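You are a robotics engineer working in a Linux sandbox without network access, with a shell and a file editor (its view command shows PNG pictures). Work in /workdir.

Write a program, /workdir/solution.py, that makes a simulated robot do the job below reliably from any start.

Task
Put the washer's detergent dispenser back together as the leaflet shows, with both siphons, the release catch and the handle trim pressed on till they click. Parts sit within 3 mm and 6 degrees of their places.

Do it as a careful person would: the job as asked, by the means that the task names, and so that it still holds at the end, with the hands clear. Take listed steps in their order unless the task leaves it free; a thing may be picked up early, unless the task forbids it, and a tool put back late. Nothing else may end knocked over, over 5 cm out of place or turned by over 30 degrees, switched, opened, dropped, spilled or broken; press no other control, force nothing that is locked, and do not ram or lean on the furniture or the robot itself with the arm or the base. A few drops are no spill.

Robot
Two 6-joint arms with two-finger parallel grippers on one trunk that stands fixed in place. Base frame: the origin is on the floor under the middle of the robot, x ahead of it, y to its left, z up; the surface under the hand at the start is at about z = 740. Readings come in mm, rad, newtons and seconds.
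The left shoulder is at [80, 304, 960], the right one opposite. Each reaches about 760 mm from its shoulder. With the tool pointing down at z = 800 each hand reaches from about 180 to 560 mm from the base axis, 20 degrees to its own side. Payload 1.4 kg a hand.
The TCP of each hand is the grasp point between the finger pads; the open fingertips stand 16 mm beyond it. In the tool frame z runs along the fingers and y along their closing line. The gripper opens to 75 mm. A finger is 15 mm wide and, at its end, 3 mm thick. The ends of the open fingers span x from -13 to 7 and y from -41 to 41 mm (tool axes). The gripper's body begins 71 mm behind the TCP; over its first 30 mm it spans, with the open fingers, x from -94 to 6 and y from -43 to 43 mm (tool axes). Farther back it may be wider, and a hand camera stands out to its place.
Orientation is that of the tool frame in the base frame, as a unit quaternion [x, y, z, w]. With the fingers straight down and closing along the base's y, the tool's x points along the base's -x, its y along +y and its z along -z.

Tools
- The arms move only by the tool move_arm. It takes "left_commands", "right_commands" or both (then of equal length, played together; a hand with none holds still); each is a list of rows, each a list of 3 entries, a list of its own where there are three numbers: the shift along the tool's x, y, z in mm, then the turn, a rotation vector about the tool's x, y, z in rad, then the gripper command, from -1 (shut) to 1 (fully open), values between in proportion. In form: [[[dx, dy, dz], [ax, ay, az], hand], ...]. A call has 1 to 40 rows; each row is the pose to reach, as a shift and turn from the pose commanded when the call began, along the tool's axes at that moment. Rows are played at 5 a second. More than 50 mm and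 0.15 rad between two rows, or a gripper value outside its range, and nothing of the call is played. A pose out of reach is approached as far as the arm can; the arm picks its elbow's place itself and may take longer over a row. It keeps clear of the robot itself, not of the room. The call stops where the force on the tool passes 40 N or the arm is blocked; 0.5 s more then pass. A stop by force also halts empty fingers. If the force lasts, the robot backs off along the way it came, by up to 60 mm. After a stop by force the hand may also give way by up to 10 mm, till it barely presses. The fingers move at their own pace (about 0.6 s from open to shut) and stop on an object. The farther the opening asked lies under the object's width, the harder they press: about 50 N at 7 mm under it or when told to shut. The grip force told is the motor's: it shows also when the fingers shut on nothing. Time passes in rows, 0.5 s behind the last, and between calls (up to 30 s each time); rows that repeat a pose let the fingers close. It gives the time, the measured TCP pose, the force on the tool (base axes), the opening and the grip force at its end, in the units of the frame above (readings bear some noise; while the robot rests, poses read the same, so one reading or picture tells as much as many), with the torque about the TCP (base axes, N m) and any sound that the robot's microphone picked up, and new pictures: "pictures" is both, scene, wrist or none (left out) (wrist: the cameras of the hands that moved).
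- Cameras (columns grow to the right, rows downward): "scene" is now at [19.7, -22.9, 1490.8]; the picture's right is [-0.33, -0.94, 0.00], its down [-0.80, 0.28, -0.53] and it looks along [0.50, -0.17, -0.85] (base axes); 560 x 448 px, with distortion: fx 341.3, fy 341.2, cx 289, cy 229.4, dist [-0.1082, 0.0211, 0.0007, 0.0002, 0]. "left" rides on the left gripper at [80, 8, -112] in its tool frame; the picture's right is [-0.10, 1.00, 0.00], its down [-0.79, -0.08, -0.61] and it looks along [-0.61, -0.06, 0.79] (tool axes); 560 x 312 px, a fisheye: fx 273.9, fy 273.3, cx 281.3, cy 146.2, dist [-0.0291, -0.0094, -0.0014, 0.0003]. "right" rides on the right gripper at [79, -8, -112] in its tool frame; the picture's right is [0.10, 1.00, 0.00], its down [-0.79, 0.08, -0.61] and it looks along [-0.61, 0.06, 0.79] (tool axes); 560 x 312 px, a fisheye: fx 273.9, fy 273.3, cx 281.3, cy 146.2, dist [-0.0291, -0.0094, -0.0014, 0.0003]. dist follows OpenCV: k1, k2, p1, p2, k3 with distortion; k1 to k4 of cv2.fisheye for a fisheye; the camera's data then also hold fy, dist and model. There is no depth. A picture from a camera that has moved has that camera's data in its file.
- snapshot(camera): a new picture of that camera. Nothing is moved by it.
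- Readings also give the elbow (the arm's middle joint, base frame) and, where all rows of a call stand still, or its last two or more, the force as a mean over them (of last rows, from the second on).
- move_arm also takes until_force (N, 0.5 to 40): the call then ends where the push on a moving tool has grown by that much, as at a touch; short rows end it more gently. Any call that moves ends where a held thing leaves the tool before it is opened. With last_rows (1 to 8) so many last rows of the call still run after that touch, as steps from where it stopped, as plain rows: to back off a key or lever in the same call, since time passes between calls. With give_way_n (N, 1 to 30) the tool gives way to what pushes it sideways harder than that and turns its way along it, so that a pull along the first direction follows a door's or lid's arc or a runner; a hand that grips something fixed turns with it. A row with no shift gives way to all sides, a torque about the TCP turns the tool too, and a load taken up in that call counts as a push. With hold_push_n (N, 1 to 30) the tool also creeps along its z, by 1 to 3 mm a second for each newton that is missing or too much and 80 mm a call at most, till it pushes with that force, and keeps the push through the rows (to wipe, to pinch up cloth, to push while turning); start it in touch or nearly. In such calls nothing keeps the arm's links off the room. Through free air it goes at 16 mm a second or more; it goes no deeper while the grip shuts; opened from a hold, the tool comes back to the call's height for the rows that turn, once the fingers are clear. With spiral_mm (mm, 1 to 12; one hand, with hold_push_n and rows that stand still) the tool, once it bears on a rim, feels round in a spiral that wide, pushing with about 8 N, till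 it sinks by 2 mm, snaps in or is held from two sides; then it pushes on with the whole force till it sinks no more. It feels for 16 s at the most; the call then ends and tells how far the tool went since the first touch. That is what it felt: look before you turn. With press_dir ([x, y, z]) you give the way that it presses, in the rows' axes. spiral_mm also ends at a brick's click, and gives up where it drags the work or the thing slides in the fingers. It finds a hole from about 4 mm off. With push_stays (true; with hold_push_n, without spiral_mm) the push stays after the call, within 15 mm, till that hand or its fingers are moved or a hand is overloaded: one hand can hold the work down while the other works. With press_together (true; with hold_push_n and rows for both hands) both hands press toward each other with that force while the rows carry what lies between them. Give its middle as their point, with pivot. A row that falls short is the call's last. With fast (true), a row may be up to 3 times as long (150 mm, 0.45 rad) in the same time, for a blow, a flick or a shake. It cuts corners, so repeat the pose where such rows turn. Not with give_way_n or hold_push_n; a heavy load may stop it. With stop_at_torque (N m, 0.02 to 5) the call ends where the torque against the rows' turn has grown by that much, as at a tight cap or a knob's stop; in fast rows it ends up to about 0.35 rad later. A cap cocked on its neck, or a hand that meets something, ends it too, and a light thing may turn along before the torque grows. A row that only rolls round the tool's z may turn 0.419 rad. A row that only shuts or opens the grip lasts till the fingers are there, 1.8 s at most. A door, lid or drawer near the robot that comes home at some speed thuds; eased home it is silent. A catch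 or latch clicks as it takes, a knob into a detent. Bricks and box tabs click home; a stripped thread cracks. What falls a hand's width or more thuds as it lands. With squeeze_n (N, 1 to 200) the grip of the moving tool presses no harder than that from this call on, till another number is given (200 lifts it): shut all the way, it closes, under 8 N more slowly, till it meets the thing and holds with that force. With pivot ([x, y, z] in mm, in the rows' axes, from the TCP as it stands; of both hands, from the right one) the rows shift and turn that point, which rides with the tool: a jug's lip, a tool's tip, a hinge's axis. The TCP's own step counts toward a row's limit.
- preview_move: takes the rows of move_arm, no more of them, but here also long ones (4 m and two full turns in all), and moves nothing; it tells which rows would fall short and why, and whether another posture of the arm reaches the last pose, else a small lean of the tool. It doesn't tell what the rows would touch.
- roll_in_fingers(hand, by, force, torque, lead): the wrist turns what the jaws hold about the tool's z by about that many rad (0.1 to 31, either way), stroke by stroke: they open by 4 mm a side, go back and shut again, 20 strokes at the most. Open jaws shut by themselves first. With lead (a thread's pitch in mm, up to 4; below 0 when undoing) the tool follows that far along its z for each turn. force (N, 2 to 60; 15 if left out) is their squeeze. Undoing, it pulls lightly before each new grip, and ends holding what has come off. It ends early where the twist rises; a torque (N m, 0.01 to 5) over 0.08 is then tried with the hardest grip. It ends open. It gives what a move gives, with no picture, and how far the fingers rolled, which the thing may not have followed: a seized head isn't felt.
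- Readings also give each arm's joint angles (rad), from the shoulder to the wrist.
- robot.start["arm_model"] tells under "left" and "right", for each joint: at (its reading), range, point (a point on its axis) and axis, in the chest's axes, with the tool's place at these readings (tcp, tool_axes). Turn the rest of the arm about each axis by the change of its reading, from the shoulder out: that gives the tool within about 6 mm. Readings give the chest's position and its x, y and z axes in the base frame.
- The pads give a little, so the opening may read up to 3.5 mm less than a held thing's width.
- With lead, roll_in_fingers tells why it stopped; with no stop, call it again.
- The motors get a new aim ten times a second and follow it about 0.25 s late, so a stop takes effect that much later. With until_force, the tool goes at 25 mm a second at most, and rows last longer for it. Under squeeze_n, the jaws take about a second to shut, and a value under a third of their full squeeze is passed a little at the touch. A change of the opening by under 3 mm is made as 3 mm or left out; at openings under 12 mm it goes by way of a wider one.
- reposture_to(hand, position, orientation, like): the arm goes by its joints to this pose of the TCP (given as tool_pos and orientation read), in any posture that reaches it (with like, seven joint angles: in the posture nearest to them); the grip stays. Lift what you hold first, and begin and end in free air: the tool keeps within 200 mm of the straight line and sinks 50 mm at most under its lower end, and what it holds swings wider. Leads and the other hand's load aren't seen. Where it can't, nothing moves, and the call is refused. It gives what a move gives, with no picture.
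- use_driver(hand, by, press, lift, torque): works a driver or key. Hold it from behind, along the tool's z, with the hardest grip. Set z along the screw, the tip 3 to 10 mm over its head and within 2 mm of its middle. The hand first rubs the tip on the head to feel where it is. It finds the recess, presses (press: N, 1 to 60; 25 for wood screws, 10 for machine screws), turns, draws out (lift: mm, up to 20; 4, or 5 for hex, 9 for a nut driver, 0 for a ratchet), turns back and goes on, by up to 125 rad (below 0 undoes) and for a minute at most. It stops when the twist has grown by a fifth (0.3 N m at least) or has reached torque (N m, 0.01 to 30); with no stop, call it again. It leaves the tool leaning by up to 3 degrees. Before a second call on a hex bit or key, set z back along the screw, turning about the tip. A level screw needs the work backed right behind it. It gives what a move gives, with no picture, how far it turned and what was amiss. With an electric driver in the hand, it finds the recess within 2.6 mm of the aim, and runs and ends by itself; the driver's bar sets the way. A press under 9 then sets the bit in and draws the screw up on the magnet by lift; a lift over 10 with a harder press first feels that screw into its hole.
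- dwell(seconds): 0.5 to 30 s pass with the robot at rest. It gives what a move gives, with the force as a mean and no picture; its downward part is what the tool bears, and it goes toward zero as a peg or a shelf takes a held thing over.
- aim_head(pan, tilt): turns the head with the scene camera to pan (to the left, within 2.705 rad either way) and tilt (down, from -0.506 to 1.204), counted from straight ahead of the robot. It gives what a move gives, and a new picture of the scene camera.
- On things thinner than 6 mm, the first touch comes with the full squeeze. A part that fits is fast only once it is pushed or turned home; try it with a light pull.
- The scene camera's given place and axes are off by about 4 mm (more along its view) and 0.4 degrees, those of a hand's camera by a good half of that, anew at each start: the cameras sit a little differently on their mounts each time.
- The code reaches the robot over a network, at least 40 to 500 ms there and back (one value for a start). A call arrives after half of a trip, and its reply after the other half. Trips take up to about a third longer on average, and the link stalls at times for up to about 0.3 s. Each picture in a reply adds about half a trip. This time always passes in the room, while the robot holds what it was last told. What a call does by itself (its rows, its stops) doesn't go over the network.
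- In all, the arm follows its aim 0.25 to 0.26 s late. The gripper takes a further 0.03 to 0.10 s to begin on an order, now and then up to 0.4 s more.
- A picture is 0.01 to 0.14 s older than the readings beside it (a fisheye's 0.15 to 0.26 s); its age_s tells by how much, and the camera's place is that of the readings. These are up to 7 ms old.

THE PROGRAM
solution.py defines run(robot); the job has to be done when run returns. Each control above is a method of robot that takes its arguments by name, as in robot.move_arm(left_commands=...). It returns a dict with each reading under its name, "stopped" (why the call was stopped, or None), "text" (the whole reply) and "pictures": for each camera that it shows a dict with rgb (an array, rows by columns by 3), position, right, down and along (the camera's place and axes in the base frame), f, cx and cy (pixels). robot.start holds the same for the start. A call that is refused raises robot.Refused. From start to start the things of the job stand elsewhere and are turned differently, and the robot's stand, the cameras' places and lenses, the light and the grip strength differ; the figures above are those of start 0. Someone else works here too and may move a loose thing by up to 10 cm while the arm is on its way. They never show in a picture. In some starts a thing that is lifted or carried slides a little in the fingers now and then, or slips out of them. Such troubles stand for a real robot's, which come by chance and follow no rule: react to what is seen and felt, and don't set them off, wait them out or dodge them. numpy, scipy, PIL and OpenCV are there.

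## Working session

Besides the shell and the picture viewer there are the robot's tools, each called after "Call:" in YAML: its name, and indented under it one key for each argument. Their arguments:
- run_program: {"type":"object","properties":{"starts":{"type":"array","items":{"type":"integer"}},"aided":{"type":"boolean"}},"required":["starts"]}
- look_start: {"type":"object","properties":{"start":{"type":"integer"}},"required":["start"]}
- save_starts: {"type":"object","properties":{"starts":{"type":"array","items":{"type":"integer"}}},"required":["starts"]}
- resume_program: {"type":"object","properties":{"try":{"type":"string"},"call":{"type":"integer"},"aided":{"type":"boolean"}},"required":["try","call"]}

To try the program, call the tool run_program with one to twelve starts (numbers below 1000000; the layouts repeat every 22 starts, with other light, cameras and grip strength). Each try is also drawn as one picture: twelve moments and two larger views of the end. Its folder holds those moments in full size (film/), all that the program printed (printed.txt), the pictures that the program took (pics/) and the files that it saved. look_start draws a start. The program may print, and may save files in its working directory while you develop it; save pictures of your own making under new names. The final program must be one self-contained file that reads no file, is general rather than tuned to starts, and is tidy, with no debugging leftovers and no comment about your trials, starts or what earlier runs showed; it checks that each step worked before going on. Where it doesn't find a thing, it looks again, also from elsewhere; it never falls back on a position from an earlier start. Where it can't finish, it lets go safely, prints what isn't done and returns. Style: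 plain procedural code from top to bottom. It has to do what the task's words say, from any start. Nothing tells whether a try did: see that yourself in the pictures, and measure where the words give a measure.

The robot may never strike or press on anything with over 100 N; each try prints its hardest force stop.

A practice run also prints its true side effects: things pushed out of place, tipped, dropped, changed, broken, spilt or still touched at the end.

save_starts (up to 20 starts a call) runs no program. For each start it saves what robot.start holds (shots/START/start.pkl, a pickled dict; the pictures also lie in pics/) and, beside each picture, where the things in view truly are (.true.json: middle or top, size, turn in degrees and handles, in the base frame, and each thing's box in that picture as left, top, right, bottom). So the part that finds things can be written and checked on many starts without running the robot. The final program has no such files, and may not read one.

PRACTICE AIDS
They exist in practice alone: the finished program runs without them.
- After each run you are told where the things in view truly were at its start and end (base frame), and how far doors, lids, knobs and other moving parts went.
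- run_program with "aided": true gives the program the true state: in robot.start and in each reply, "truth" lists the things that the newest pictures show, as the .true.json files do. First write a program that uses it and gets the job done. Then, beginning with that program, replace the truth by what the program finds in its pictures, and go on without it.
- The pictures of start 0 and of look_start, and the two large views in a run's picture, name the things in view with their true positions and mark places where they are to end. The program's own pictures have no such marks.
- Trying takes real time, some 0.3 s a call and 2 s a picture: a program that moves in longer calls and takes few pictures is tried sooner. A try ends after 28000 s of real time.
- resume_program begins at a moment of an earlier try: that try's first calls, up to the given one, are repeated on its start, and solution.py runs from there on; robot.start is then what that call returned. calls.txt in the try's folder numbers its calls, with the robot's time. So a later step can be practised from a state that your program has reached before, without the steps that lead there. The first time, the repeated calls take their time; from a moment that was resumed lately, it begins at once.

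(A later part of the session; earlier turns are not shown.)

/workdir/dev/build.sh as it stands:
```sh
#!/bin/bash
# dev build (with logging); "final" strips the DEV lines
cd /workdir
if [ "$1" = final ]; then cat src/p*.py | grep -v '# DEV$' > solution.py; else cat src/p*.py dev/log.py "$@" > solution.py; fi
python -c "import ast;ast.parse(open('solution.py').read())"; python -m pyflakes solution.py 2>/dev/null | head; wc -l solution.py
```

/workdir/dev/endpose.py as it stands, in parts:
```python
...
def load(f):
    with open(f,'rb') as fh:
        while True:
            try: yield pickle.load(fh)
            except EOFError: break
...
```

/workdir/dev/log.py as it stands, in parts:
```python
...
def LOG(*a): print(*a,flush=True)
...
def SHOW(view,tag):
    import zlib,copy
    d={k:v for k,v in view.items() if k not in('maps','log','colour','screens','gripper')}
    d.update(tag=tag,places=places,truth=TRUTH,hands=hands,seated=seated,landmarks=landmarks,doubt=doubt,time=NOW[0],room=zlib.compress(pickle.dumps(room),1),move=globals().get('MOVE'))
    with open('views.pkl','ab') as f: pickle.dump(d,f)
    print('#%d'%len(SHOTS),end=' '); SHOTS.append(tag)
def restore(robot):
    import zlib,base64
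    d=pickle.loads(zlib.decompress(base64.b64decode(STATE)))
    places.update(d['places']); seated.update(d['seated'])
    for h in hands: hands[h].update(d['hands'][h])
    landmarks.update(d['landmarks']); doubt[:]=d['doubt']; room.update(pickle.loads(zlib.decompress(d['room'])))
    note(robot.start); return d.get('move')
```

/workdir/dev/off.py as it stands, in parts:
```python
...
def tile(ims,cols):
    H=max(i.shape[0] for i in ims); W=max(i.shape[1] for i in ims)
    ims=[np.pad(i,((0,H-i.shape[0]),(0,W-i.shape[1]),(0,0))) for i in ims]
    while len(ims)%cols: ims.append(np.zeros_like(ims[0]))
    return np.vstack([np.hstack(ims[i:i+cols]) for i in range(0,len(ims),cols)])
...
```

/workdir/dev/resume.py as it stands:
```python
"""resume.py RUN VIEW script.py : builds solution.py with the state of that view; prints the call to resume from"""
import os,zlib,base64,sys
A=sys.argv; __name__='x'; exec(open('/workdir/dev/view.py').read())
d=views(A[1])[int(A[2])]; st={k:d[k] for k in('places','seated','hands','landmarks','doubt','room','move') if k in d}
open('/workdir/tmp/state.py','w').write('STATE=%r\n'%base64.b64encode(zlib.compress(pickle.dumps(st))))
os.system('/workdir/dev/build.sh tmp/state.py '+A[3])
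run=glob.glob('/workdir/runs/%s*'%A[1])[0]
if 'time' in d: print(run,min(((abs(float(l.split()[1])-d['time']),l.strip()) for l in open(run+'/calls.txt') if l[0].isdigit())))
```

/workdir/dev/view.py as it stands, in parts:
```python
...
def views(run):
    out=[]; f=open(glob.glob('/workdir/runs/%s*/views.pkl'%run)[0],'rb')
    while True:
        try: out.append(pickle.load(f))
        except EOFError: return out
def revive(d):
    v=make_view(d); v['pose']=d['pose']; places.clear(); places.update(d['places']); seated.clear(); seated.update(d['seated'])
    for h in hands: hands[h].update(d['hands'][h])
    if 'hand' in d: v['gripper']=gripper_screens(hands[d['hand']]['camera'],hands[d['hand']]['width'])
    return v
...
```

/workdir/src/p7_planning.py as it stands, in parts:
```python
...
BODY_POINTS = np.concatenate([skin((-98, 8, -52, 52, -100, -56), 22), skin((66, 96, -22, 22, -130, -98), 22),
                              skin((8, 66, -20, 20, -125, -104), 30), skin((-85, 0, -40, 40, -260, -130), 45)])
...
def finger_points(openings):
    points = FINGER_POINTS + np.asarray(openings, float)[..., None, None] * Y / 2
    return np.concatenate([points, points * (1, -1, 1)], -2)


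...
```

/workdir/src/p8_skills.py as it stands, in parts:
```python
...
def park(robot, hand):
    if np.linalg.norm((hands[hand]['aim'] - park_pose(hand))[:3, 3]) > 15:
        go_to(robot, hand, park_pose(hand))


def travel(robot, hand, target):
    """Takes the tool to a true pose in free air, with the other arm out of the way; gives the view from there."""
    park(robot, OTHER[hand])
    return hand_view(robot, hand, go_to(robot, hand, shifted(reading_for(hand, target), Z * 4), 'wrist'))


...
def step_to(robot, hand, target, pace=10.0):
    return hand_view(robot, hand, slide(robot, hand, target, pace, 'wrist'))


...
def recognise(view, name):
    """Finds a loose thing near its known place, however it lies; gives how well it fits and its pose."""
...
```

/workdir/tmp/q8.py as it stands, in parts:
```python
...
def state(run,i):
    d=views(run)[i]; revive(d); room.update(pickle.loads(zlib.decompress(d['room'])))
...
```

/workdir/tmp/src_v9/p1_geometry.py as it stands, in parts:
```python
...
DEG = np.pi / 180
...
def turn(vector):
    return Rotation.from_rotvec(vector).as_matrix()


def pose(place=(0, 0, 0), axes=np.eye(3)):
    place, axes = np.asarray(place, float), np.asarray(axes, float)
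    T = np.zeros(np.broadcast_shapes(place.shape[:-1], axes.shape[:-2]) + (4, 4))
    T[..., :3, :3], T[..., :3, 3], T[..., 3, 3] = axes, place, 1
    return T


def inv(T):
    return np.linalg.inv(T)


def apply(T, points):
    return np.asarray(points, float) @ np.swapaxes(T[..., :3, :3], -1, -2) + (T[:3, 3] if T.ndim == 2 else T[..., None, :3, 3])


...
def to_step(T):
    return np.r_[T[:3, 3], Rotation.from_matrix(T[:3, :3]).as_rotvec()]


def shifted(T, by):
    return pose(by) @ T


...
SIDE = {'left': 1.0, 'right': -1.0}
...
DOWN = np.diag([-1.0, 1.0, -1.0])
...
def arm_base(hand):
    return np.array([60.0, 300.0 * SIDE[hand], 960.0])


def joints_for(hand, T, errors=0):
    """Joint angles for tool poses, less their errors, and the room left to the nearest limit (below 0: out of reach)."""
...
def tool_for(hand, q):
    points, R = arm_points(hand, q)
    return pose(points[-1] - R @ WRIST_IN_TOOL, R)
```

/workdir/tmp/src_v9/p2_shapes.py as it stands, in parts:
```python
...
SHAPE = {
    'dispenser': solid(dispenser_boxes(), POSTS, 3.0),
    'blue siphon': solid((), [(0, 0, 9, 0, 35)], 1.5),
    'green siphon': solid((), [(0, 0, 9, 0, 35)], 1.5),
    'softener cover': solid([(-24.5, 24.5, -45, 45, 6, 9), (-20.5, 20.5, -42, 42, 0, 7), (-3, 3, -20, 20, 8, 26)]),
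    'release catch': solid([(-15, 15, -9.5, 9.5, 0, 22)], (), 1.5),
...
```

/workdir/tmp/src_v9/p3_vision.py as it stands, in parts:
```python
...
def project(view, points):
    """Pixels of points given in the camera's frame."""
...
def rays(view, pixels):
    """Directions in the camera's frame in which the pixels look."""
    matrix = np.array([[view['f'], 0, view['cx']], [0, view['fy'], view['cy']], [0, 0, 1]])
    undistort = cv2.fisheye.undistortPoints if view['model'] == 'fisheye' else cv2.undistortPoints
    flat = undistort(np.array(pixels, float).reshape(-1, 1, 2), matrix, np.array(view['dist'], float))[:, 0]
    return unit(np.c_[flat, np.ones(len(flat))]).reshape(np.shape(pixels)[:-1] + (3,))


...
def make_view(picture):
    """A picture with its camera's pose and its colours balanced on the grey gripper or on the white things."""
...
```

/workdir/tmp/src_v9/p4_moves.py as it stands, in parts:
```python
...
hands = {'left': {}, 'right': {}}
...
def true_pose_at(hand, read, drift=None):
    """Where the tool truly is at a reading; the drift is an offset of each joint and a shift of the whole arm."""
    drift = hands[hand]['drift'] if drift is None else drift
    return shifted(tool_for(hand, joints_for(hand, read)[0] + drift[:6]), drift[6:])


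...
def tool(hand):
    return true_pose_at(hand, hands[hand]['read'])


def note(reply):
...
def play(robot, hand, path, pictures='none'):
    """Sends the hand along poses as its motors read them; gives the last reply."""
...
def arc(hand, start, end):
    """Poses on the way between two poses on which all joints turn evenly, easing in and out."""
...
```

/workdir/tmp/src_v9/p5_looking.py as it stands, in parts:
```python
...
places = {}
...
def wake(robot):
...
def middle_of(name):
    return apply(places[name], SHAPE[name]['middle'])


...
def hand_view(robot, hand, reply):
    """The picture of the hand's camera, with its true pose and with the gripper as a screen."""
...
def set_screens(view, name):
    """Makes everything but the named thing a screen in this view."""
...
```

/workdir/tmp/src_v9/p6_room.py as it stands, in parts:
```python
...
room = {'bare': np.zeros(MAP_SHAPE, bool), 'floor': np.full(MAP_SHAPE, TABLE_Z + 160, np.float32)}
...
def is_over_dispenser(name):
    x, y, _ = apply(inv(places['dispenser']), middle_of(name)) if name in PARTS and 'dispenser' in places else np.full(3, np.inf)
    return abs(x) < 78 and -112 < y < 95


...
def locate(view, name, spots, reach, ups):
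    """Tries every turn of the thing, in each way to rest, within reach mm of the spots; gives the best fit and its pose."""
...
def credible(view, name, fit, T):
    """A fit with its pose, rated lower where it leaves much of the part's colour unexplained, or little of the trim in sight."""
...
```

```bash
cd /workdir && cat > tmp/t_z.py <<'EOF'
import sys; A=sys.argv; __name__='x'; exec(open('/workdir/dev/view.py').read())
V=views('047_start366'); ims=[]
for i in (24,27,28,29):
    v=revive(V[i]); im=(255*(v['rgb'][...,::-1]/255.)**.7).astype(np.uint8).copy()
    print(i,v['pose'][:3,3],hands['right']['drift'][:6]/DEG,hands['right']['drift'][6:],hands['right']['looks'],hands['right']['joints'],(hands['right']['aim']-hands['right']['read'])[:3,3])
    im=cv2.resize(im,None,fx=1.5,fy=1.5)
    for n in ('dispenser','handle trim','release catch','leaflet'):
      p=project(v,apply(inv(v['pose'])@places[n],SHAPE[n]['edges'][::2,0]))*1.5
      for u in p.round().astype(int):
        if 0<=u[0]<840 and 0<=u[1]<468: im[u[1],u[0]]=(0,255,255)
    ims.append(im[::-1,::-1])
cv2.imwrite('tmp/v.png',tile(ims,2))
EOF
python tmp/t_z.py
```

```text
24 [ 553.48 -268.8   820.32] [ 0.17 -1.   -1.75 -5.32  1.31  0.04] [-35.5   -1.2   -7.37] 5 [0.108, 1.159, 0.0, 0.93, 0.414, 1.11, -0.408] [ 0.82 -2.   -0.88]
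27 [ 576.42 -263.76  805.87] [ 0.17 -1.   -1.75 -5.32  1.31  0.04] [-35.5   -1.2   -7.37] 5 [0.112, 1.393, 0.0, 0.517, 0.607, 1.1, -0.414] [1.71 0.53 7.13]
28 [293.93 -63.21 804.32] [ 0.17 -1.   -1.75 -5.32  1.31  0.04] [-35.5   -1.2   -7.37] 5 [0.805, 0.586, 0.0, 2.079, -0.073, 0.988, -0.553] [7.61 7.11 4.53]
29 [303.29 -55.46 798.65] [ 0.17 -1.   -1.75 -5.32  1.31  0.04] [-35.5   -1.2   -7.37] 5 [0.801, 0.63, 0.0, 2.032, -0.084, 0.988, -0.55] [1.56 1.78 3.32]
```

View /workdir/tmp/v.png

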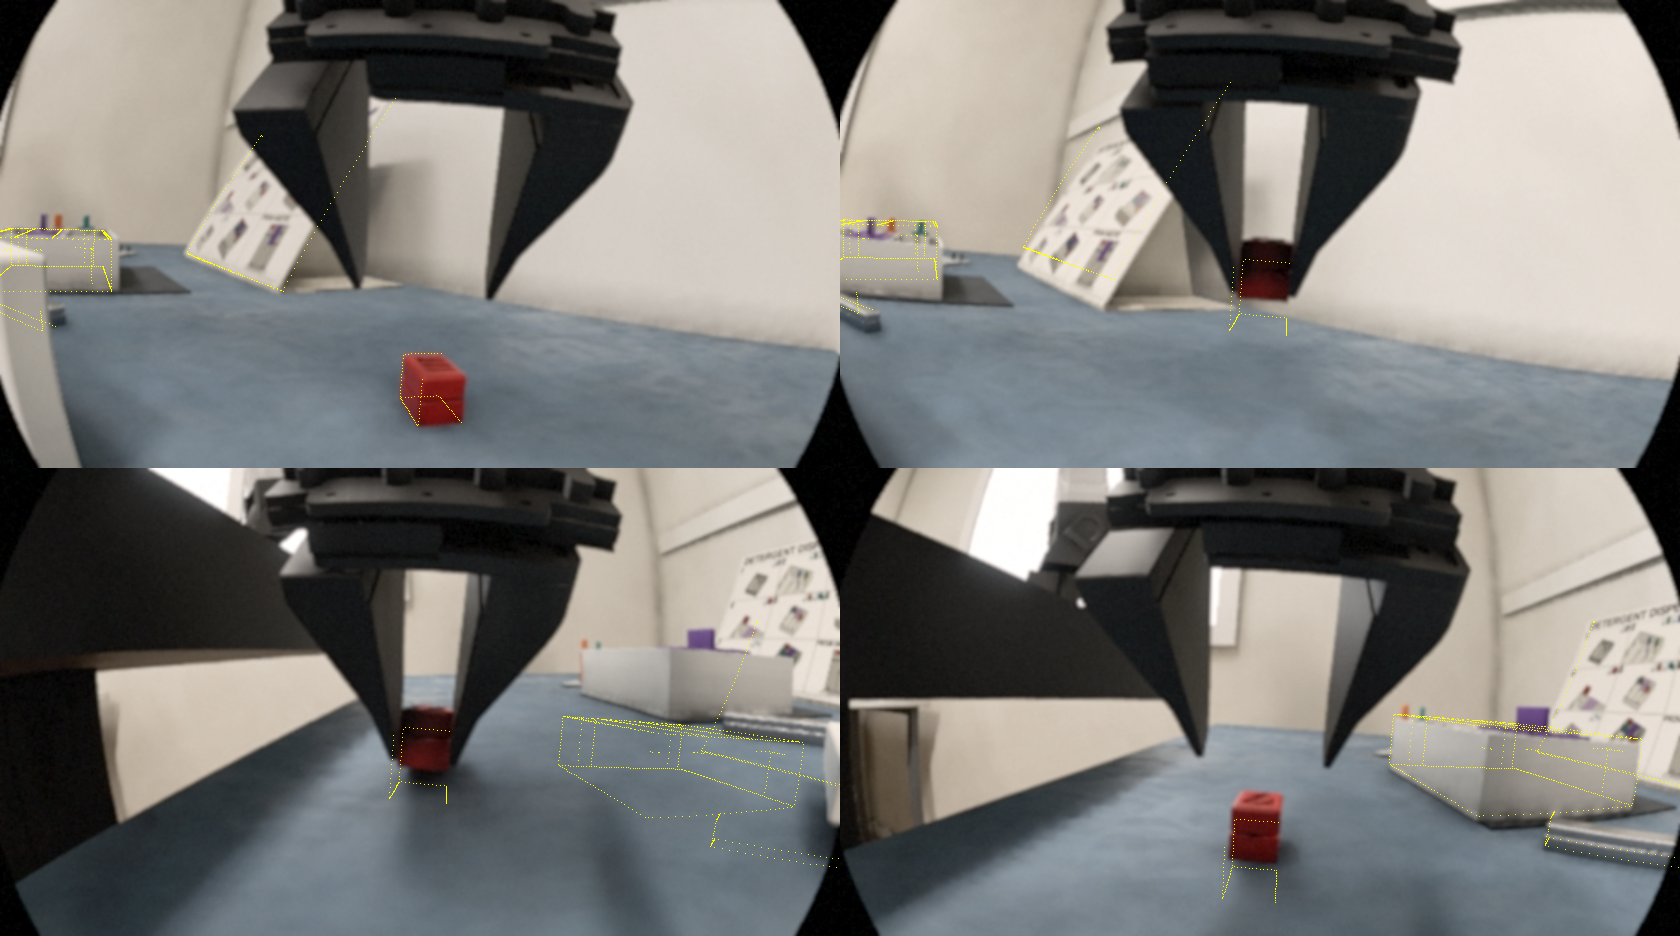

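```bash
cd /workdir && ls runs/049_start366/film runs/048_start366/ | head -40; python - <<'EOF'
import cv2,glob,numpy as np
f=sorted(glob.glob('/workdir/runs/049_start366/film/*')); g=sorted(glob.glob('/workdir/runs/048_start366/film/*'))
a=[cv2.imread(x) for x in (f[-1],g[-1])]; print([i.shape for i in a])
s=[cv2.imread('/workdir/runs/048_start366/s%d.png'%k) for k in (1,3)]
H=560
ims=[cv2.resize(i,(int(i.shape[1]*H/i.shape[0]),H)) for i in (a[0],s[0])]
cv2.imwrite('/workdir/tmp/v.png',np.hstack(ims))
EOF
```

```text
runs/048_start366/:
calls.pkl
calls.txt
film
film.png
pics
printed.txt
s0.png
s1.png
s2.png
s3.png
solution.py

runs/049_start366/film:
00_954s.png
01_954s.png
02_954s.png
03_954s.png
04_954s.png
05_954s.png
06_962s.png
07_962s.png
08_962s.png
09_962s.png
10_962s.png
11_962s.png
[(400, 640, 3), (400, 640, 3)]
```

View /workdir/tmp/v.png

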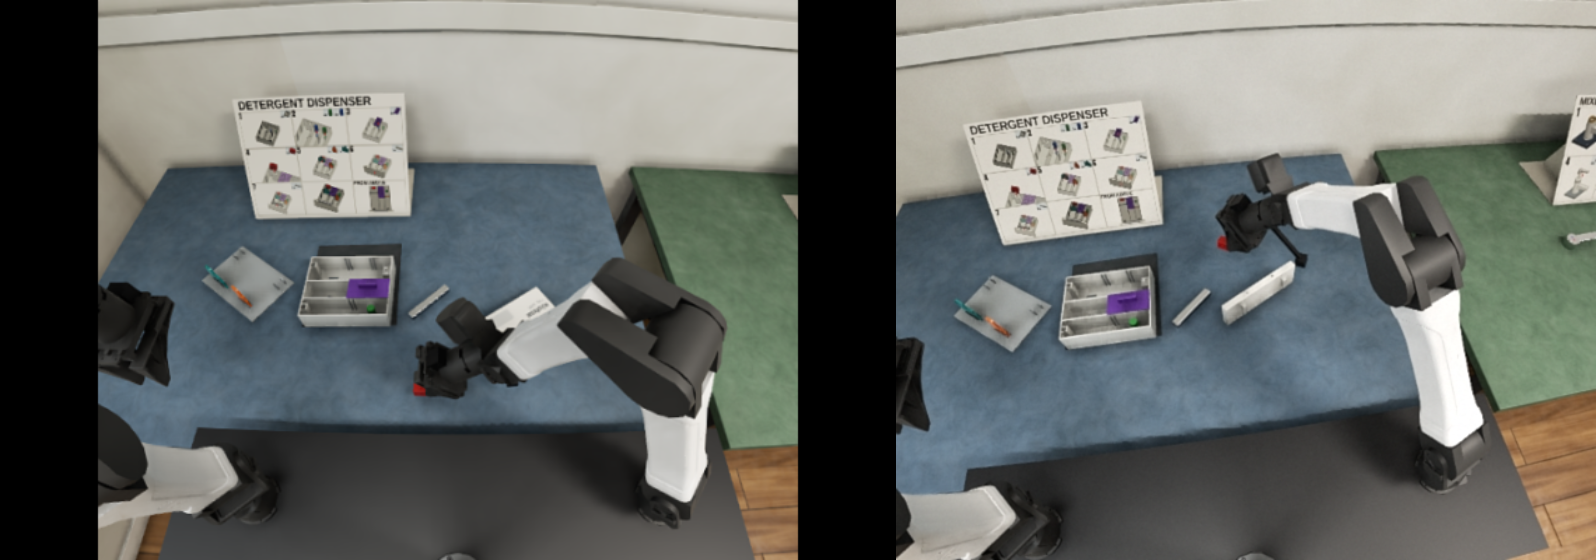

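```bash
cd /workdir && cat > dev/r5.py <<'EOF'

def run(robot):
    move=restore(robot)
    hand='right'; state=hands[hand]
    def err(view):
        eye=view['pose'][:3,3]; expected=places['dispenser']; set_screens(view,'dispenser'); SHOW(view,'x')
        LOG(NOW[0],view.get('age_s'),state['joints'],(state['aim']-state['read'])[:3,3])
    err(travel(robot, hand, shifted(move['goal'], Z * 30) @ inv(state['held'])))
    err(hand_view(robot,hand,{}))
    note(robot.dwell(seconds=2))
    err(hand_view(robot,hand,{}))
    err(hand_view(robot,hand,play(robot,hand,[state['aim']]*5,'wrist')))
    err(step_to(robot,hand,shifted(tool(hand),Z*30)))
    err(step_to(robot,hand,shifted(tool(hand),-Z*30)))
    LOG('t=%.0f' % NOW[0],'\n'+'.'*2500)
EOF
python dev/resume.py 047_start366 27 dev/r5.py
```

```text
2351 solution.py
/workdir/runs/047_start366 (0.0, '269 955.6 s move_arm')
```

Call:
resume_program:
  try: "047_start366"
  call: 269

```text
start 366: the program ran to its end; ended at 970 s after 7 calls; force stops 0; side effects: dd release is still touched; picture: runs/050_start366/film.png
truly, at the start (base frame, mm): detergent dispenser middle [542.0, 242.0, 768.0], turned -88.0 degrees; gel flap middle [528.0, 570.0, 779.0], turned -124.0 degrees; bleach baffle middle [472.0, 487.0, 779.0], turned -124.0 degrees; softener cover middle [654.0, 10.0, 753.0], turned 53.0 degrees; front panel middle [307.0, 285.0, 776.0], turned -81.0 degrees; blue siphon middle [549.0, -13.0, 749.0], turned -159.0 degrees; green siphon middle [337.0, -99.0, 749.0], turned 13.0 degrees; release catch middle [711.0, -89.0, 751.0], turned 67.0 degrees; handle trim middle [477.0, 64.0, 747.0], turned 134.0 degrees; drying mat middle [532.0, 242.0, 741.0], turned -88.0 degrees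; slotted rest middle [533.0, 506.0, 750.0], turned -124.0 degrees
truly, at the end (base frame, mm): detergent dispenser middle [493.0, 242.0, 768.0], turned -179.0 degrees; gel flap middle [528.0, 570.0, 779.0], turned -124.0 degrees; bleach baffle middle [472.0, 487.0, 779.0], turned -124.0 degrees; softener cover middle [482.0, 193.0, 800.0], turned 1.0 degrees; front panel middle [423.0, -119.0, 754.0], turned 124.0 degrees; green siphon middle [439.0, 185.0, 768.0], turned 50.0 degrees; release catch middle [293.0, 100.0, 801.0], turned 88.0 degrees; handle trim middle [477.0, 64.0, 747.0], turned 134.0 degrees; drying mat middle [532.0, 242.0, 741.0], turned -88.0 degrees; slotted rest middle [533.0, 506.0, 750.0], turned -124.0 degrees
.............................................................................................................................................................................................................................................................................................................................................................................................................................................................................................................................................................................................................................................................................................................................................................................................................................................................................................................................................................................................................................................................................................................................................................................................................................................................................................................................................................................................................................................................................................................................................................................................................................................................................................................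......................................................................................................................................................................................................................................................................................................................................................................................................................................................................................................................................................................................................................................................................................................................................................................................................................................................................................
```

```bash
cd /workdir && grep -v "^\.\.\.\." runs/050_start366/printed.txt | cut -c1-200; cat > tmp/t_z.py <<'EOF'
import sys; A=sys.argv; __name__='x'; exec(open('/workdir/dev/view.py').read())
V=views('050_start366'); ims=[]
for i in range(6):
    v=revive(V[i]); im=(255*(v['rgb'][...,::-1]/255.)**.7).astype(np.uint8).copy()
    for n in ('dispenser','handle trim'):
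      p=project(v,apply(inv(v['pose'])@places[n],SHAPE[n]['edges'][::2,0]))
      for u in p.round().astype(int):
        if 0<=u[0]<560 and 0<=u[1]<312: im[u[1],u[0]]=(0,255,255)
    ims.append(im[::-1,::-1][60:,200:])
cv2.imwrite('tmp/v.png',tile(ims,3))
EOF
python tmp/t_z.py
```

```text
#0 961.8 0.209 [0.805, 0.588, 0.0, 2.077, -0.072, 0.986, -0.553] [7.8 7.2 5. ]
#1 961.8 0.225 [0.805, 0.588, 0.0, 2.077, -0.072, 0.986, -0.553] [7.8 7.2 5. ]
#2 961.8 0.21 [0.805, 0.588, 0.0, 2.068, -0.072, 0.986, -0.553] [5.7 4.5 3. ]
#3 966.7 0.201 [0.805, 0.588, 0.0, 2.068, -0.072, 0.986, -0.553] [5.5 4.4 2.8]
#4 968.3 0.215 [0.803, 0.532, 0.0, 2.011, 0.037, 0.986, -0.553] [1.5 0.7 4.4]
#5 970.0 0.219 [0.805, 0.585, 0.0, 2.051, -0.066, 0.986, -0.553] [ 0.4 -0.2 -2.9]
t=970 
```

View /workdir/tmp/v.png

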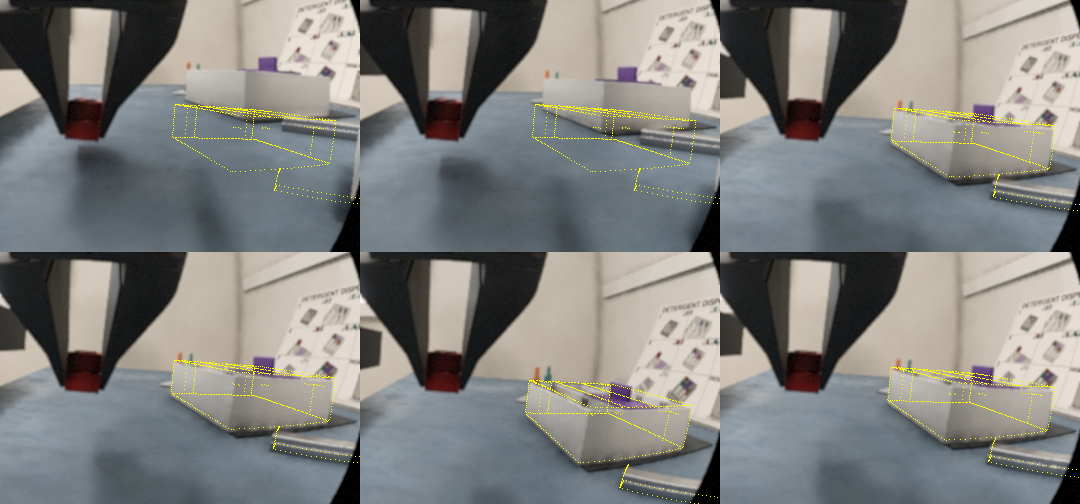

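```bash
cd /workdir && cat > dev/r6.py <<'EOF'

def rot_between(a,b):
    ga,gb=[cv2.cvtColor(v['rgb'],cv2.COLOR_RGB2GRAY) for v in (a,b)]
    mask=np.zeros(ga.shape,np.uint8); mask[10:120,60:500]=255
    p=cv2.goodFeaturesToTrack(ga,150,0.01,6,mask=mask)
    if p is None: return np.full(3,np.nan)
    q,ok,_=cv2.calcOpticalFlowPyrLK(ga,gb,p,None,winSize=(31,31),maxLevel=4); ok=ok[:,0]>0
    ra,rb=rays(a,p[ok,0]),rays(b,q[ok,0]); w=np.ones(len(ra))
    for _ in range(6):
        R=Rotation.align_vectors(ra,rb,w)[0]; e=np.linalg.norm(R.apply(rb)-ra,axis=1); w=1/(1+(e/0.004)**2)
    return a['pose'][:3,:3]@R.as_rotvec()/DEG
def run(robot):
    wake(robot)
    for hand in ('right','left'):
        state=hands[hand]
        for lean in (0,50):
            T0=pose(arm_base(hand)+(380+lean*2,-100*SIDE[hand],-30),turn(-Y*lean*DEG)@DOWN); q0=joints_for(hand,T0)[0]
            play(robot,hand,arc(hand,state['aim'],T0)+[T0]*2); robot.dwell(seconds=2)
            for label,dq in (('j4',(0,0,0,.3,0,0)),('j3-j4',(0,-.3,.6,-.3,0,0))):
                for q in (q0+dq,q0):
                    T=tool_for(hand,q)
                    a=hand_view(robot,hand,play(robot,hand,arc(hand,state['aim'],T)+[T]*2,'wrist')); ra=state['read']
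                    note(robot.dwell(seconds=2.5)); b=hand_view(robot,hand,{})
                    LOG(hand,lean,label,'seen',rot_between(a,b),'read',ra[:3,:3]@to_step(inv(ra)@state['read'])[3:]/DEG)
        park(robot,hand)
    LOG('t=%.0f' % NOW[0],'\n'+'.'*2500)
EOF
dev/build.sh dev/r6.py
```

```text
2361 solution.py
```

Call:
run_program:
  starts: [366,371]

```text
start 366: the program ran to its end; ended at 124 s after 62 calls; force stops 0; side effects: none; picture: runs/051_start366/film.png
truly, at the start (base frame, mm): detergent dispenser middle [542.0, 242.0, 768.0], turned -88.0 degrees; gel flap middle [528.0, 570.0, 779.0], turned -124.0 degrees; bleach baffle middle [472.0, 487.0, 779.0], turned -124.0 degrees; softener cover middle [654.0, 10.0, 753.0], turned 53.0 degrees; front panel middle [307.0, 285.0, 776.0], turned -81.0 degrees; blue siphon middle [549.0, -13.0, 749.0], turned -159.0 degrees; green siphon middle [337.0, -99.0, 749.0], turned 13.0 degrees; release catch middle [711.0, -89.0, 751.0], turned 67.0 degrees; handle trim middle [477.0, 64.0, 747.0], turned 134.0 degrees; drying mat middle [532.0, 242.0, 741.0], turned -88.0 degrees; slotted rest middle [533.0, 506.0, 750.0], turned -124.0 degrees
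truly, at the end (base frame, mm): detergent dispenser middle [542.0, 242.0, 768.0], turned -88.0 degrees; gel flap middle [528.0, 570.0, 779.0], turned -124.0 degrees; bleach baffle middle [472.0, 487.0, 779.0], turned -124.0 degrees; softener cover middle [654.0, 10.0, 753.0], turned 53.0 degrees; front panel middle [307.0, 285.0, 776.0], turned -81.0 degrees; blue siphon middle [549.0, -13.0, 749.0], turned -159.0 degrees; green siphon middle [337.0, -99.0, 749.0], turned 13.0 degrees; release catch middle [711.0, -89.0, 751.0], turned 67.0 degrees; handle trim middle [477.0, 64.0, 747.0], turned 134.0 degrees; slotted rest middle [533.0, 506.0, 750.0], turned -124.0 degrees
................................................................................................................................................................................................................................................................................................................................................................................................................................................................................................................................................................................................................................................................................................................................................................................................................................................................................................................................................................................................................................................................................................................................................................................................................................................................................................................................................................................................................................................................................................................................................................................................................................................................................................................................................................................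...................................................................................................................................................................................................................................................................................................................................................................................................................................................................................................................................................................................................................................................................................................................................................................................................................

start 371: the program ran to its end; ended at 121 s after 62 calls; force stops 0; side effects: none; picture: runs/051_start371/film.png
truly, at the start (base frame, mm): detergent dispenser middle [562.0, 73.0, 768.0], turned -93.0 degrees; gel flap middle [441.0, 411.0, 779.0], turned -105.0 degrees; bleach baffle middle [415.0, 314.0, 779.0], turned -105.0 degrees; softener cover middle [659.0, -216.0, 753.0], turned 72.0 degrees; front panel middle [490.0, 304.0, 782.0], turned 106.0 degrees; blue siphon middle [365.0, 202.0, 749.0], turned -162.0 degrees; green siphon middle [495.0, -242.0, 749.0], turned -5.0 degrees; release catch middle [297.0, -119.0, 751.0], turned -105.0 degrees; handle trim middle [506.0, -133.0, 747.0], turned -143.0 degrees; slotted rest middle [467.0, 352.0, 750.0], turned -105.0 degrees; drying mat middle [552.0, 74.0, 741.0], turned -93.0 degrees
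truly, at the end (base frame, mm): detergent dispenser middle [562.0, 73.0, 768.0], turned -93.0 degrees; gel flap middle [441.0, 411.0, 779.0], turned -105.0 degrees; bleach baffle middle [415.0, 314.0, 779.0], turned -105.0 degrees; softener cover middle [659.0, -216.0, 753.0], turned 72.0 degrees; front panel middle [490.0, 304.0, 782.0], turned 106.0 degrees; blue siphon middle [365.0, 202.0, 749.0], turned -162.0 degrees; green siphon middle [495.0, -242.0, 749.0], turned -5.0 degrees; release catch middle [297.0, -119.0, 751.0], turned -105.0 degrees; handle trim middle [506.0, -133.0, 747.0], turned -143.0 degrees; slotted rest middle [467.0, 352.0, 750.0], turned -105.0 degrees
........................................................................................................................................................................................................................................................................................................................................................................................................................................................................................................................................................................................................................................................................................................................................................................................................................................................................................................................................................................................................................................................................................................................................................................................................................................................................................................................................................................................................................................................................................................................................................................................................................................................................................................................................................................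...........................................................................................................................................................................................................................................................................................................................................................................................................................................................................................................................................................................................................................................................................................................................................................................................................................
```

```bash
cd /workdir && grep -hv "^\.\.\.\." runs/051_start*/printed.txt | cut -c1-200
```

```text
   >> right hand out of reach, approached as far as the arm can: row 3 (row 3: joint 4 at its end (1 is at the shoulder); short by 11.0 mm and 0.052 rad) [-2.2 -1.1 -0.6] t=7
right 0 j4 seen [-0.  -0.1  0. ] read [ 0.  -0.1  0. ]
right 0 j4 seen [-0. -0. -0.] read [-0. -0.  0.]
right 0 j3-j4 seen [-0. -0. -0.] read [ 0. -0.  0.]
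right 0 j3-j4 seen [ 0. -0. -0.] read [-0. -0.  0.]
right 50 j4 seen [ 0.  0. -0.] read [ 0. -0.  0.]
right 50 j4 seen [ 0.1  0.  -0. ] read [ 0. -0.  0.]
right 50 j3-j4 seen [-0. -0.  0.] read [0.1 0.  0. ]
right 50 j3-j4 seen [ 0.   0.1 -0.1] read [0. 0. 0.]
   >> left hand out of reach, approached as far as the arm can: row 3 (row 3: joint 4 at its end (1 is at the shoulder); short by 11.0 mm and 0.052 rad) [ 7.2 -0.7  1.7] t=69
left 0 j4 seen [ 0. -0. -0.] read [-0.  0.  0.]
left 0 j4 seen [ 0. -0. -0.] read [ 0.  -0.1 -0. ]
left 0 j3-j4 seen [ 0.  0. -0.] read [ 0.  0. -0.]
left 0 j3-j4 seen [-0. -0.  0.] read [ 0. -0. -0.]
left 50 j4 seen [-0.  0. -0.] read [ 0.  0. -0.]
left 50 j4 seen [-0. -0.  0.] read [-0. -0. -0.]
left 50 j3-j4 seen [0. 0. 0.] read [ 0. -0.  0.]
left 50 j3-j4 seen [ 0. -0.  0.] read [ 0. -0. -0.]
t=124 
   >> right hand out of reach, approached as far as the arm can: row 3 (row 3: joint 4 at its end (1 is at the shoulder); short by 9.0 mm and 0.052 rad) [8.2 1.7 1.5] t=8
right 0 j4 seen [ 0.  -0.1 -0. ] read [ 0.  -0.1  0.1]
right 0 j4 seen [0. 0. 0.] read [-0.1  0.   0. ]
right 0 j3-j4 seen [-0.  -0.1  0.4] read [ 0. -0.  0.]
right 0 j3-j4 seen [-0. -0.  0.] read [-0. -0. -0.]
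right 50 j4 seen [ 0.1  0.1 -0.2] read [-0. -0.  0.]
right 50 j4 seen [ 0.  0. -0.] read [ 0. -0.  0.]
right 50 j3-j4 seen [0.1 0.2 0. ] read [-0.  -0.   0.1]
right 50 j3-j4 seen [ 0.1  0.1 -0.1] read [ 0. -0.  0.]
   >> left hand out of reach, approached as far as the arm can: row 3 (row 3: joint 4 at its end (1 is at the shoulder); short by 10.0 mm and 0.035 rad) [ 8.  -1.6  1.8] t=68
left 0 j4 seen [ 0.  0. -0.] read [-0.  -0.1 -0. ]
left 0 j4 seen [0. 0. 0.] read [-0. -0. -0.]
left 0 j3-j4 seen [ 0.1  0.  -0. ] read [ 0. -0.  0.]
left 0 j3-j4 seen [-0.  -0.1  0. ] read [-0.  -0.1  0. ]
left 50 j4 seen [-0. -0.  0.] read [-0.  0.  0.]
left 50 j4 seen [-0. -0. -0.] read [ 0.  0. -0.]
left 50 j3-j4 seen [-0.  0.  0.] read [ 0.  0. -0.]
left 50 j3-j4 seen [-0. -0. -0.] read [ 0. -0. -0.]
t=121 
```

```bash
cd /workdir && ls runs/048_start366/pics; cat runs/048_start366/calls.txt; cat > tmp/t_z.py <<'EOF'
import sys; A=sys.argv; __name__='x'; exec(open('/workdir/dev/view.py').read())
V=views('047_start366'); revive(V[27])
f=open('runs/048_start366/calls.pkl','rb'); C=[]
while True:
    try: C.append(pickle.load(f))
    except EOFError: break
ims=[]
pics=sorted(glob.glob('runs/048_start366/pics/*scene.png')); print(pics)
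reads=[hands['right']['read'],None,C[1]['read'],C[2]['read']]
for k,(pf,rd) in enumerate(zip(pics[-4:],reads)):
    v=make_view(load(pf)); im=cv2.resize(v['rgb'][...,::-1],None,fx=3,fy=3,interpolation=cv2.INTER_CUBIC)
    if rd is None: rd=tool_for('right',np.array([0.34, 0.934, 1.14, 0.466, 1.059, -0.457]))
    T=true_pose_at('right',rd)
    for P in (apply(T,np.concatenate([BODY_POINTS,finger_points(18)])),apply(places['front panel'],SHAPE['front panel']['edges'][::2,0])):
        for u in (project(v,apply(inv(v['pose']),P))*3+1).round().astype(int): cv2.circle(im,tuple(map(int,u)),1,(0,255,255),-1)
    c=(project(v,apply(inv(v['pose']),T[:3,3]))*3).astype(int)
    ims.append(im[max(0,c[1]-200):c[1]+280,c[0]-120:c[0]+300])
cv2.imwrite('tmp/v.png',tile(ims,4))
EOF
python tmp/t_z.py
```

```text
310_right.json
310_right.png
311_scene.json
311_scene.png
314_scene.json
314_scene.png
316_scene.json
316_scene.png
318_scene.json
318_scene.png
1 2.4 s move_arm
2 4.9 s move_arm
3 6.3 s aim_head
4 41.8 s move_arm
5 55.0 s move_arm
6 56.5 s move_arm
7 67.5 s move_arm
8 75.9 s move_arm
9 79.8 s move_arm
10 85.4 s move_arm
11 87.9 s move_arm
12 90.1 s move_arm
13 93.0 s move_arm
14 95.9 s move_arm
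15 98.5 s move_arm
16 100.5 s move_arm
17 102.4 s move_arm
18 107.8 s move_arm
19 143.3 s move_arm
20 146.0 s move_arm
21 147.9 s move_arm
22 150.4 s move_arm
23 152.1 s move_arm
24 159.7 s move_arm
25 161.1 s move_arm
26 162.5 s move_arm
27 164.0 s move_arm
28 165.5 s move_arm
29 167.5 s move_arm
30 169.4 s move_arm
31 178.2 s move_arm
32 179.7 s move_arm
33 214.8 s move_arm
34 223.5 s move_arm
35 224.9 s move_arm
36 238.0 s move_arm
37 239.3 s move_arm
38 252.0 s move_arm
39 253.2 s move_arm
40 261.6 s move_arm
41 268.9 s move_arm
42 277.1 s move_arm
43 285.8 s move_arm
44 287.6 s move_arm
45 289.4 s move_arm
46 291.8 s move_arm
47 294.0 s move_arm
48 295.8 s move_arm
49 301.3 s move_arm
50 302.7 s move_arm
51 304.4 s move_arm
52 305.8 s move_arm
53 307.3 s move_arm
54 308.8 s move_arm
55 310.2 s move_arm
56 312.3 s move_arm
57 314.1 s move_arm
58 317.6 s move_arm
59 329.6 s move_arm
60 338.3 s move_arm
61 339.2 s move_arm
62 341.0 s move_arm
63 342.6 s move_arm
64 344.8 s move_arm
65 346.6 s move_arm
66 354.6 s move_arm
67 356.0 s move_arm
68 357.6 s move_arm
69 359.1 s move_arm
70 360.6 s move_arm
71 362.6 s move_arm
72 364.5 s move_arm
73 370.5 s move_arm
74 377.2 s move_arm
75 378.9 s move_arm
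76 380.7 s move_arm
77 382.9 s move_arm
78 384.6 s move_arm
79 390.0 s move_arm
80 391.8 s move_arm
81 394.3 s move_arm
82 396.8 s move_arm
83 399.2 s move_arm
84 401.5 s move_arm
85 403.0 s move_arm
86 404.8 s move_arm
87 406.3 s move_arm
88 406.4 s snapshot
89 408.1 s move_arm
90 410.1 s move_arm
91 412.0 s move_arm
92 414.2 s move_arm
93 414.3 s snapshot
94 416.7 s move_arm
95 419.2 s move_arm
96 421.6 s move_arm
97 423.2 s move_arm
98 424.6 s move_arm
99 426.1 s move_arm
100 427.8 s move_arm
101 430.0 s move_arm
102 432.1 s move_arm
103 433.7 s move_arm
104 435.8 s move_arm
105 437.6 s move_arm
106 439.9 s move_arm
107 441.4 s move_arm
108 443.2 s move_arm
109 449.3 s move_arm
110 454.8 s move_arm
111 462.4 s move_arm
112 464.2 s move_arm
113 465.8 s move_arm
114 468.2 s move_arm
115 470.6 s move_arm
116 472.8 s move_arm
117 474.6 s move_arm
118 478.0 s move_arm
119 479.4 s move_arm
120 481.1 s move_arm
121 482.5 s move_arm
122 484.0 s move_arm
123 485.4 s move_arm
124 487.5 s move_arm
125 489.4 s move_arm
126 491.4 s move_arm
127 502.2 s move_arm
128 504.1 s move_arm
129 506.3 s move_arm
130 509.0 s move_arm
131 511.4 s move_arm
132 513.6 s move_arm
133 515.2 s move_arm
134 522.5 s move_arm
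135 523.8 s move_arm
136 525.3 s move_arm
137 526.8 s move_arm
138 528.2 s move_arm
139 529.7 s move_arm
140 531.7 s move_arm
141 533.6 s move_arm
142 540.6 s move_arm
143 546.7 s move_arm
144 552.6 s move_arm
145 554.4 s move_arm
146 556.2 s move_arm
147 558.4 s move_arm
148 560.0 s move_arm
149 567.2 s move_arm
150 569.0 s move_arm
151 571.5 s move_arm
152 573.9 s move_arm
153 576.0 s move_arm
154 577.4 s move_arm
155 579.3 s move_arm
156 580.8 s move_arm
157 580.9 s snapshot
158 582.5 s move_arm
159 584.6 s move_arm
160 586.4 s move_arm
161 588.6 s move_arm
162 588.7 s snapshot
163 591.3 s move_arm
164 593.7 s move_arm
165 596.1 s move_arm
166 597.7 s move_arm
167 599.1 s move_arm
168 600.6 s move_arm
169 601.9 s move_arm
170 604.3 s move_arm
171 606.1 s move_arm
172 607.7 s move_arm
173 609.6 s move_arm
174 611.4 s move_arm
175 613.3 s move_arm
176 614.8 s move_arm
177 616.8 s move_arm
178 623.5 s move_arm
179 632.2 s move_arm
180 634.0 s move_arm
181 635.8 s move_arm
182 638.1 s move_arm
183 640.5 s move_arm
184 642.7 s move_arm
185 644.3 s move_arm
186 648.3 s move_arm
187 649.7 s move_arm
188 651.5 s move_arm
189 653.0 s move_arm
190 654.5 s move_arm
191 656.6 s move_arm
192 658.4 s move_arm
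193 665.2 s move_arm
194 674.1 s move_arm
195 675.4 s move_arm
196 684.2 s move_arm
197 691.5 s move_arm
198 693.7 s move_arm
199 695.3 s move_arm
200 697.5 s move_arm
201 699.1 s move_arm
202 703.9 s move_arm
203 706.0 s move_arm
204 708.4 s move_arm
205 710.8 s move_arm
206 713.3 s move_arm
207 715.3 s move_arm
208 716.8 s move_arm
209 717.9 s move_arm
210 719.4 s move_arm
211 719.5 s snapshot
212 721.1 s move_arm
213 723.2 s move_arm
214 725.0 s move_arm
215 730.9 s move_arm
216 739.5 s move_arm
217 749.2 s move_arm
218 752.7 s move_arm
219 780.2 s move_arm
220 782.7 s move_arm
221 784.3 s move_arm
222 786.7 s move_arm
223 789.1 s move_arm
224 791.3 s move_arm
225 793.1 s move_arm
226 802.0 s move_arm
227 803.3 s move_arm
228 804.6 s move_arm
229 806.3 s move_arm
230 807.8 s move_arm
231 809.2 s move_arm
232 810.7 s move_arm
233 812.7 s move_arm
234 814.6 s move_arm
235 821.4 s move_arm
236 828.6 s move_arm
237 838.0 s move_arm
238 843.9 s move_arm
239 874.2 s move_arm
240 876.0 s move_arm
241 877.6 s move_arm
242 880.0 s move_arm
243 882.3 s move_arm
244 884.5 s move_arm
245 886.4 s move_arm
246 891.8 s move_arm
247 893.2 s move_arm
248 894.9 s move_arm
249 896.3 s move_arm
250 897.8 s move_arm
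251 899.2 s move_arm
252 899.4 s snapshot
253 903.9 s move_arm
254 904.1 s snapshot
255 905.4 s move_arm
256 909.6 s move_arm
257 911.0 s move_arm
258 912.6 s move_arm
259 914.1 s move_arm
260 915.5 s move_arm
261 917.6 s move_arm
262 919.5 s move_arm
263 927.5 s move_arm
264 936.1 s move_arm
265 947.8 s move_arm
266 949.6 s move_arm
267 951.6 s move_arm
268 953.7 s move_arm
269 955.6 s move_arm
270 956.9 s aim_head
271 960.2 s move_arm
272 961.1 s reposture_to
273 962.3 s aim_head
274 963.9 s move_arm
275 965.1 s aim_head
276 968.0 s move_arm
277 969.2 s aim_head
['runs/048_start366/pics/311_scene.png', 'runs/048_start366/pics/314_scene.png', 'runs/048_start366/pics/316_scene.png', 'runs/048_start366/pics/318_scene.png']
```

View /workdir/tmp/v.png

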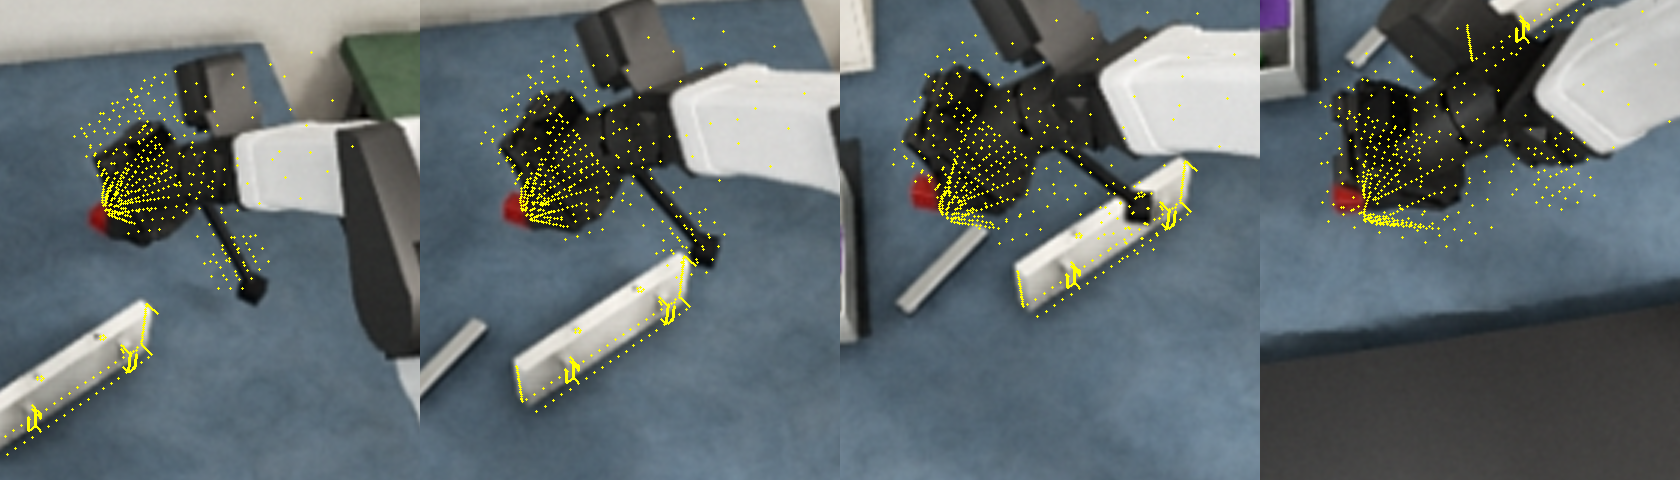

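```bash
cd /workdir
cat > tmp/t_rec.py <<'EOF'
import sys; A=sys.argv; __name__='x'; exec(open('/workdir/dev/view.py').read())
import zlib,re
run=A[1]; V=views(run); txt=open(glob.glob('/workdir/runs/%s*/printed.txt'%run)[0]).read()
rows=re.findall(r'inspect ([a-z ]+?) (left|right) ([\d.]+) \[([^\]]*)\] \[([^\]]*)\]\n#(\d+)',txt)
for name,hand,fit,mid,up,i in rows:
    i=int(i); d=V[i]
    v=revive(d); v['hand']=d['hand']; room.update(pickle.loads(zlib.decompress(d['room'])))
    if d['tag']=='inspect':
        prev=V[i-1]['places']
        if name not in prev: continue
        places[name]=prev[name]
    if is_over_dispenser(name): continue
    set_screens(v,name)
    f0=credible(v,name,*locate(v,name,[middle_of(name)],25,[places[name][2,:3]]))[0]
    if f0<0.7:
        f,T=recognise(v,name); m=apply(T,SHAPE[name]['middle']); old=np.array(mid.split(),float)
        print(run,i,name,'first %.2f'%f0,'old',fit,'new %.2f'%f,'moved %.0f'%np.linalg.norm(m-old),'up',T[2,:3],up, 'CHANGED' if abs(f-float(fit))>0.1 or np.linalg.norm(m-old)>5 else '')
EOF
nproc; (ls runs | grep -E "^(034|038|039|046)_" | xargs -P 8 -I{} sh -c 'OMP_NUM_THREADS=1 OPENBLAS_NUM_THREADS=1 python tmp/t_rec.py {} 2>&1') > tmp/rec.txt; wc -l tmp/rec.txt; grep -E "CHANGED|Error" tmp/rec.txt | cut -c1-170
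```

```text
2
156 tmp/rec.txt
034_start296 125 gel flap first 0.15 old 0.81 new 0.92 moved 0 up [ 0.  1. -0.] -0. -1. -0. CHANGED
034_start291 83 release catch first 0.00 old 0.93 new 0.00 moved 165 up [ 0.01 -0.    1.  ]  0.  0. -1. CHANGED
034_start291 179 bleach baffle first 0.00 old 0.44 new 0.40 moved 47 up [ 1.    0.01 -0.  ] -0.9  0.3  0.4 CHANGED
034_start291 180 bleach baffle first 0.00 old 0.59 new 0.23 moved 656 up [ 0. -0.  1.] -0.1 -0.6  0.8 CHANGED
034_start293 167 bleach baffle first 0.00 old 0.17 new 0.95 moved 20 up [ 1.  0. -0.]  0. -0.  1. CHANGED
034_start293 168 bleach baffle first 0.00 old 0.45 new 0.91 moved 25 up [1. 0. 0.] -0.  1.  0. CHANGED
034_start293 171 bleach baffle first 0.34 old 0.48 new 0.92 moved 26 up [ 1. -0. -0.] -0.  1.  0. CHANGED
034_start293 172 bleach baffle first 0.29 old 0.29 new 0.91 moved 17 up [ 1.   -0.01 -0.01] -0. -0.  1. CHANGED
034_start293 174 bleach baffle first 0.12 old 0.30 new 1.00 moved 26 up [1. 0. 0.] -0. -0.  1. CHANGED
034_start293 175 bleach baffle first 0.21 old 0.21 new 0.99 moved 20 up [1. 0. 0.]  0.  1. -0. CHANGED
034_start293 177 bleach baffle first 0.15 old 0.15 new 0.80 moved 29 up [ 1.   -0.01 -0.  ] 0. 0. 1. CHANGED
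034_start293 178 bleach baffle first 0.25 old 0.25 new 0.93 moved 19 up [1. 0. 0.] 0. 0. 1. CHANGED
034_start293 200 handle trim first 0.70 old 0.64 new 0.70 moved 17 up [ 0.22 -0.29  0.93] -0. -0.  1. CHANGED
034_start293 566 handle trim first 0.67 old 0.83 new 0.73 moved 3 up [0. 0. 1.] 0. 0. 1. CHANGED
038_start320 113 front panel first 0.07 old 0.50 new 0.48 moved 29 up [ 0.  1. -0.] -0. -1. -0. CHANGED
038_start320 114 front panel first 0.44 old 0.55 new 0.60 moved 18 up [ 0.  1. -0.]  0. -1.  0. CHANGED
038_start311 125 front panel first 0.40 old 0.40 new 0.58 moved 24 up [ 0.05 -0.03  1.  ] 0. 0. 1. CHANGED
038_start311 128 front panel first 0.25 old 0.25 new 0.59 moved 20 up [ 0.05 -0.05  1.  ] -0.  0.  1. CHANGED
038_start311 129 front panel first 0.61 old 0.61 new 0.73 moved 2 up [-0.01 -0.01  1.  ] -0. -0.  1. CHANGED
038_start311 131 front panel first 0.53 old 0.53 new 0.65 moved 12 up [-0.01  0.01  1.  ]  0. -0.  1. CHANGED
038_start311 136 front panel first 0.24 old 0.24 new 0.56 moved 23 up [-0.02 -0.01  1.  ] -0.  0.  1. CHANGED
039_start331 13 handle trim first 0.62 old 0.90 new 0.79 moved 2 up [ 0. -0.  1.] -0.  0.  1. CHANGED
039_start345 118 front panel first 0.35 old 0.53 new 0.79 moved 104 up [0.01 0.   1.  ]  0. -1. -0. CHANGED
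046_start371 135 front panel first 0.26 old 0.37 new 0.66 moved 35 up [-0.01 -0.01  1.  ]  0. -1. -0. CHANGED
046_start371 136 front panel first 0.49 old 0.49 new 0.71 moved 4 up [-0.   -0.01  1.  ]  0. -0.  1. CHANGED
046_start371 138 front panel first 0.56 old 0.56 new 0.93 moved 13 up [ 0.01 -0.01  1.  ] -0.  0.  1. CHANGED
046_start371 139 front panel first 0.30 old 0.44 new 0.73 moved 144 up [ 0.   -0.01  1.  ] -0. -1. -0. CHANGED
046_start371 142 front panel first 0.41 old 0.41 new 0.49 moved 19 up [-0.  1.  0.] -0.  1.  0. CHANGED
046_start371 145 front panel first 0.48 old 0.48 new 0.83 moved 50 up [0.   0.01 1.  ] -0.  1. -0. CHANGED
```

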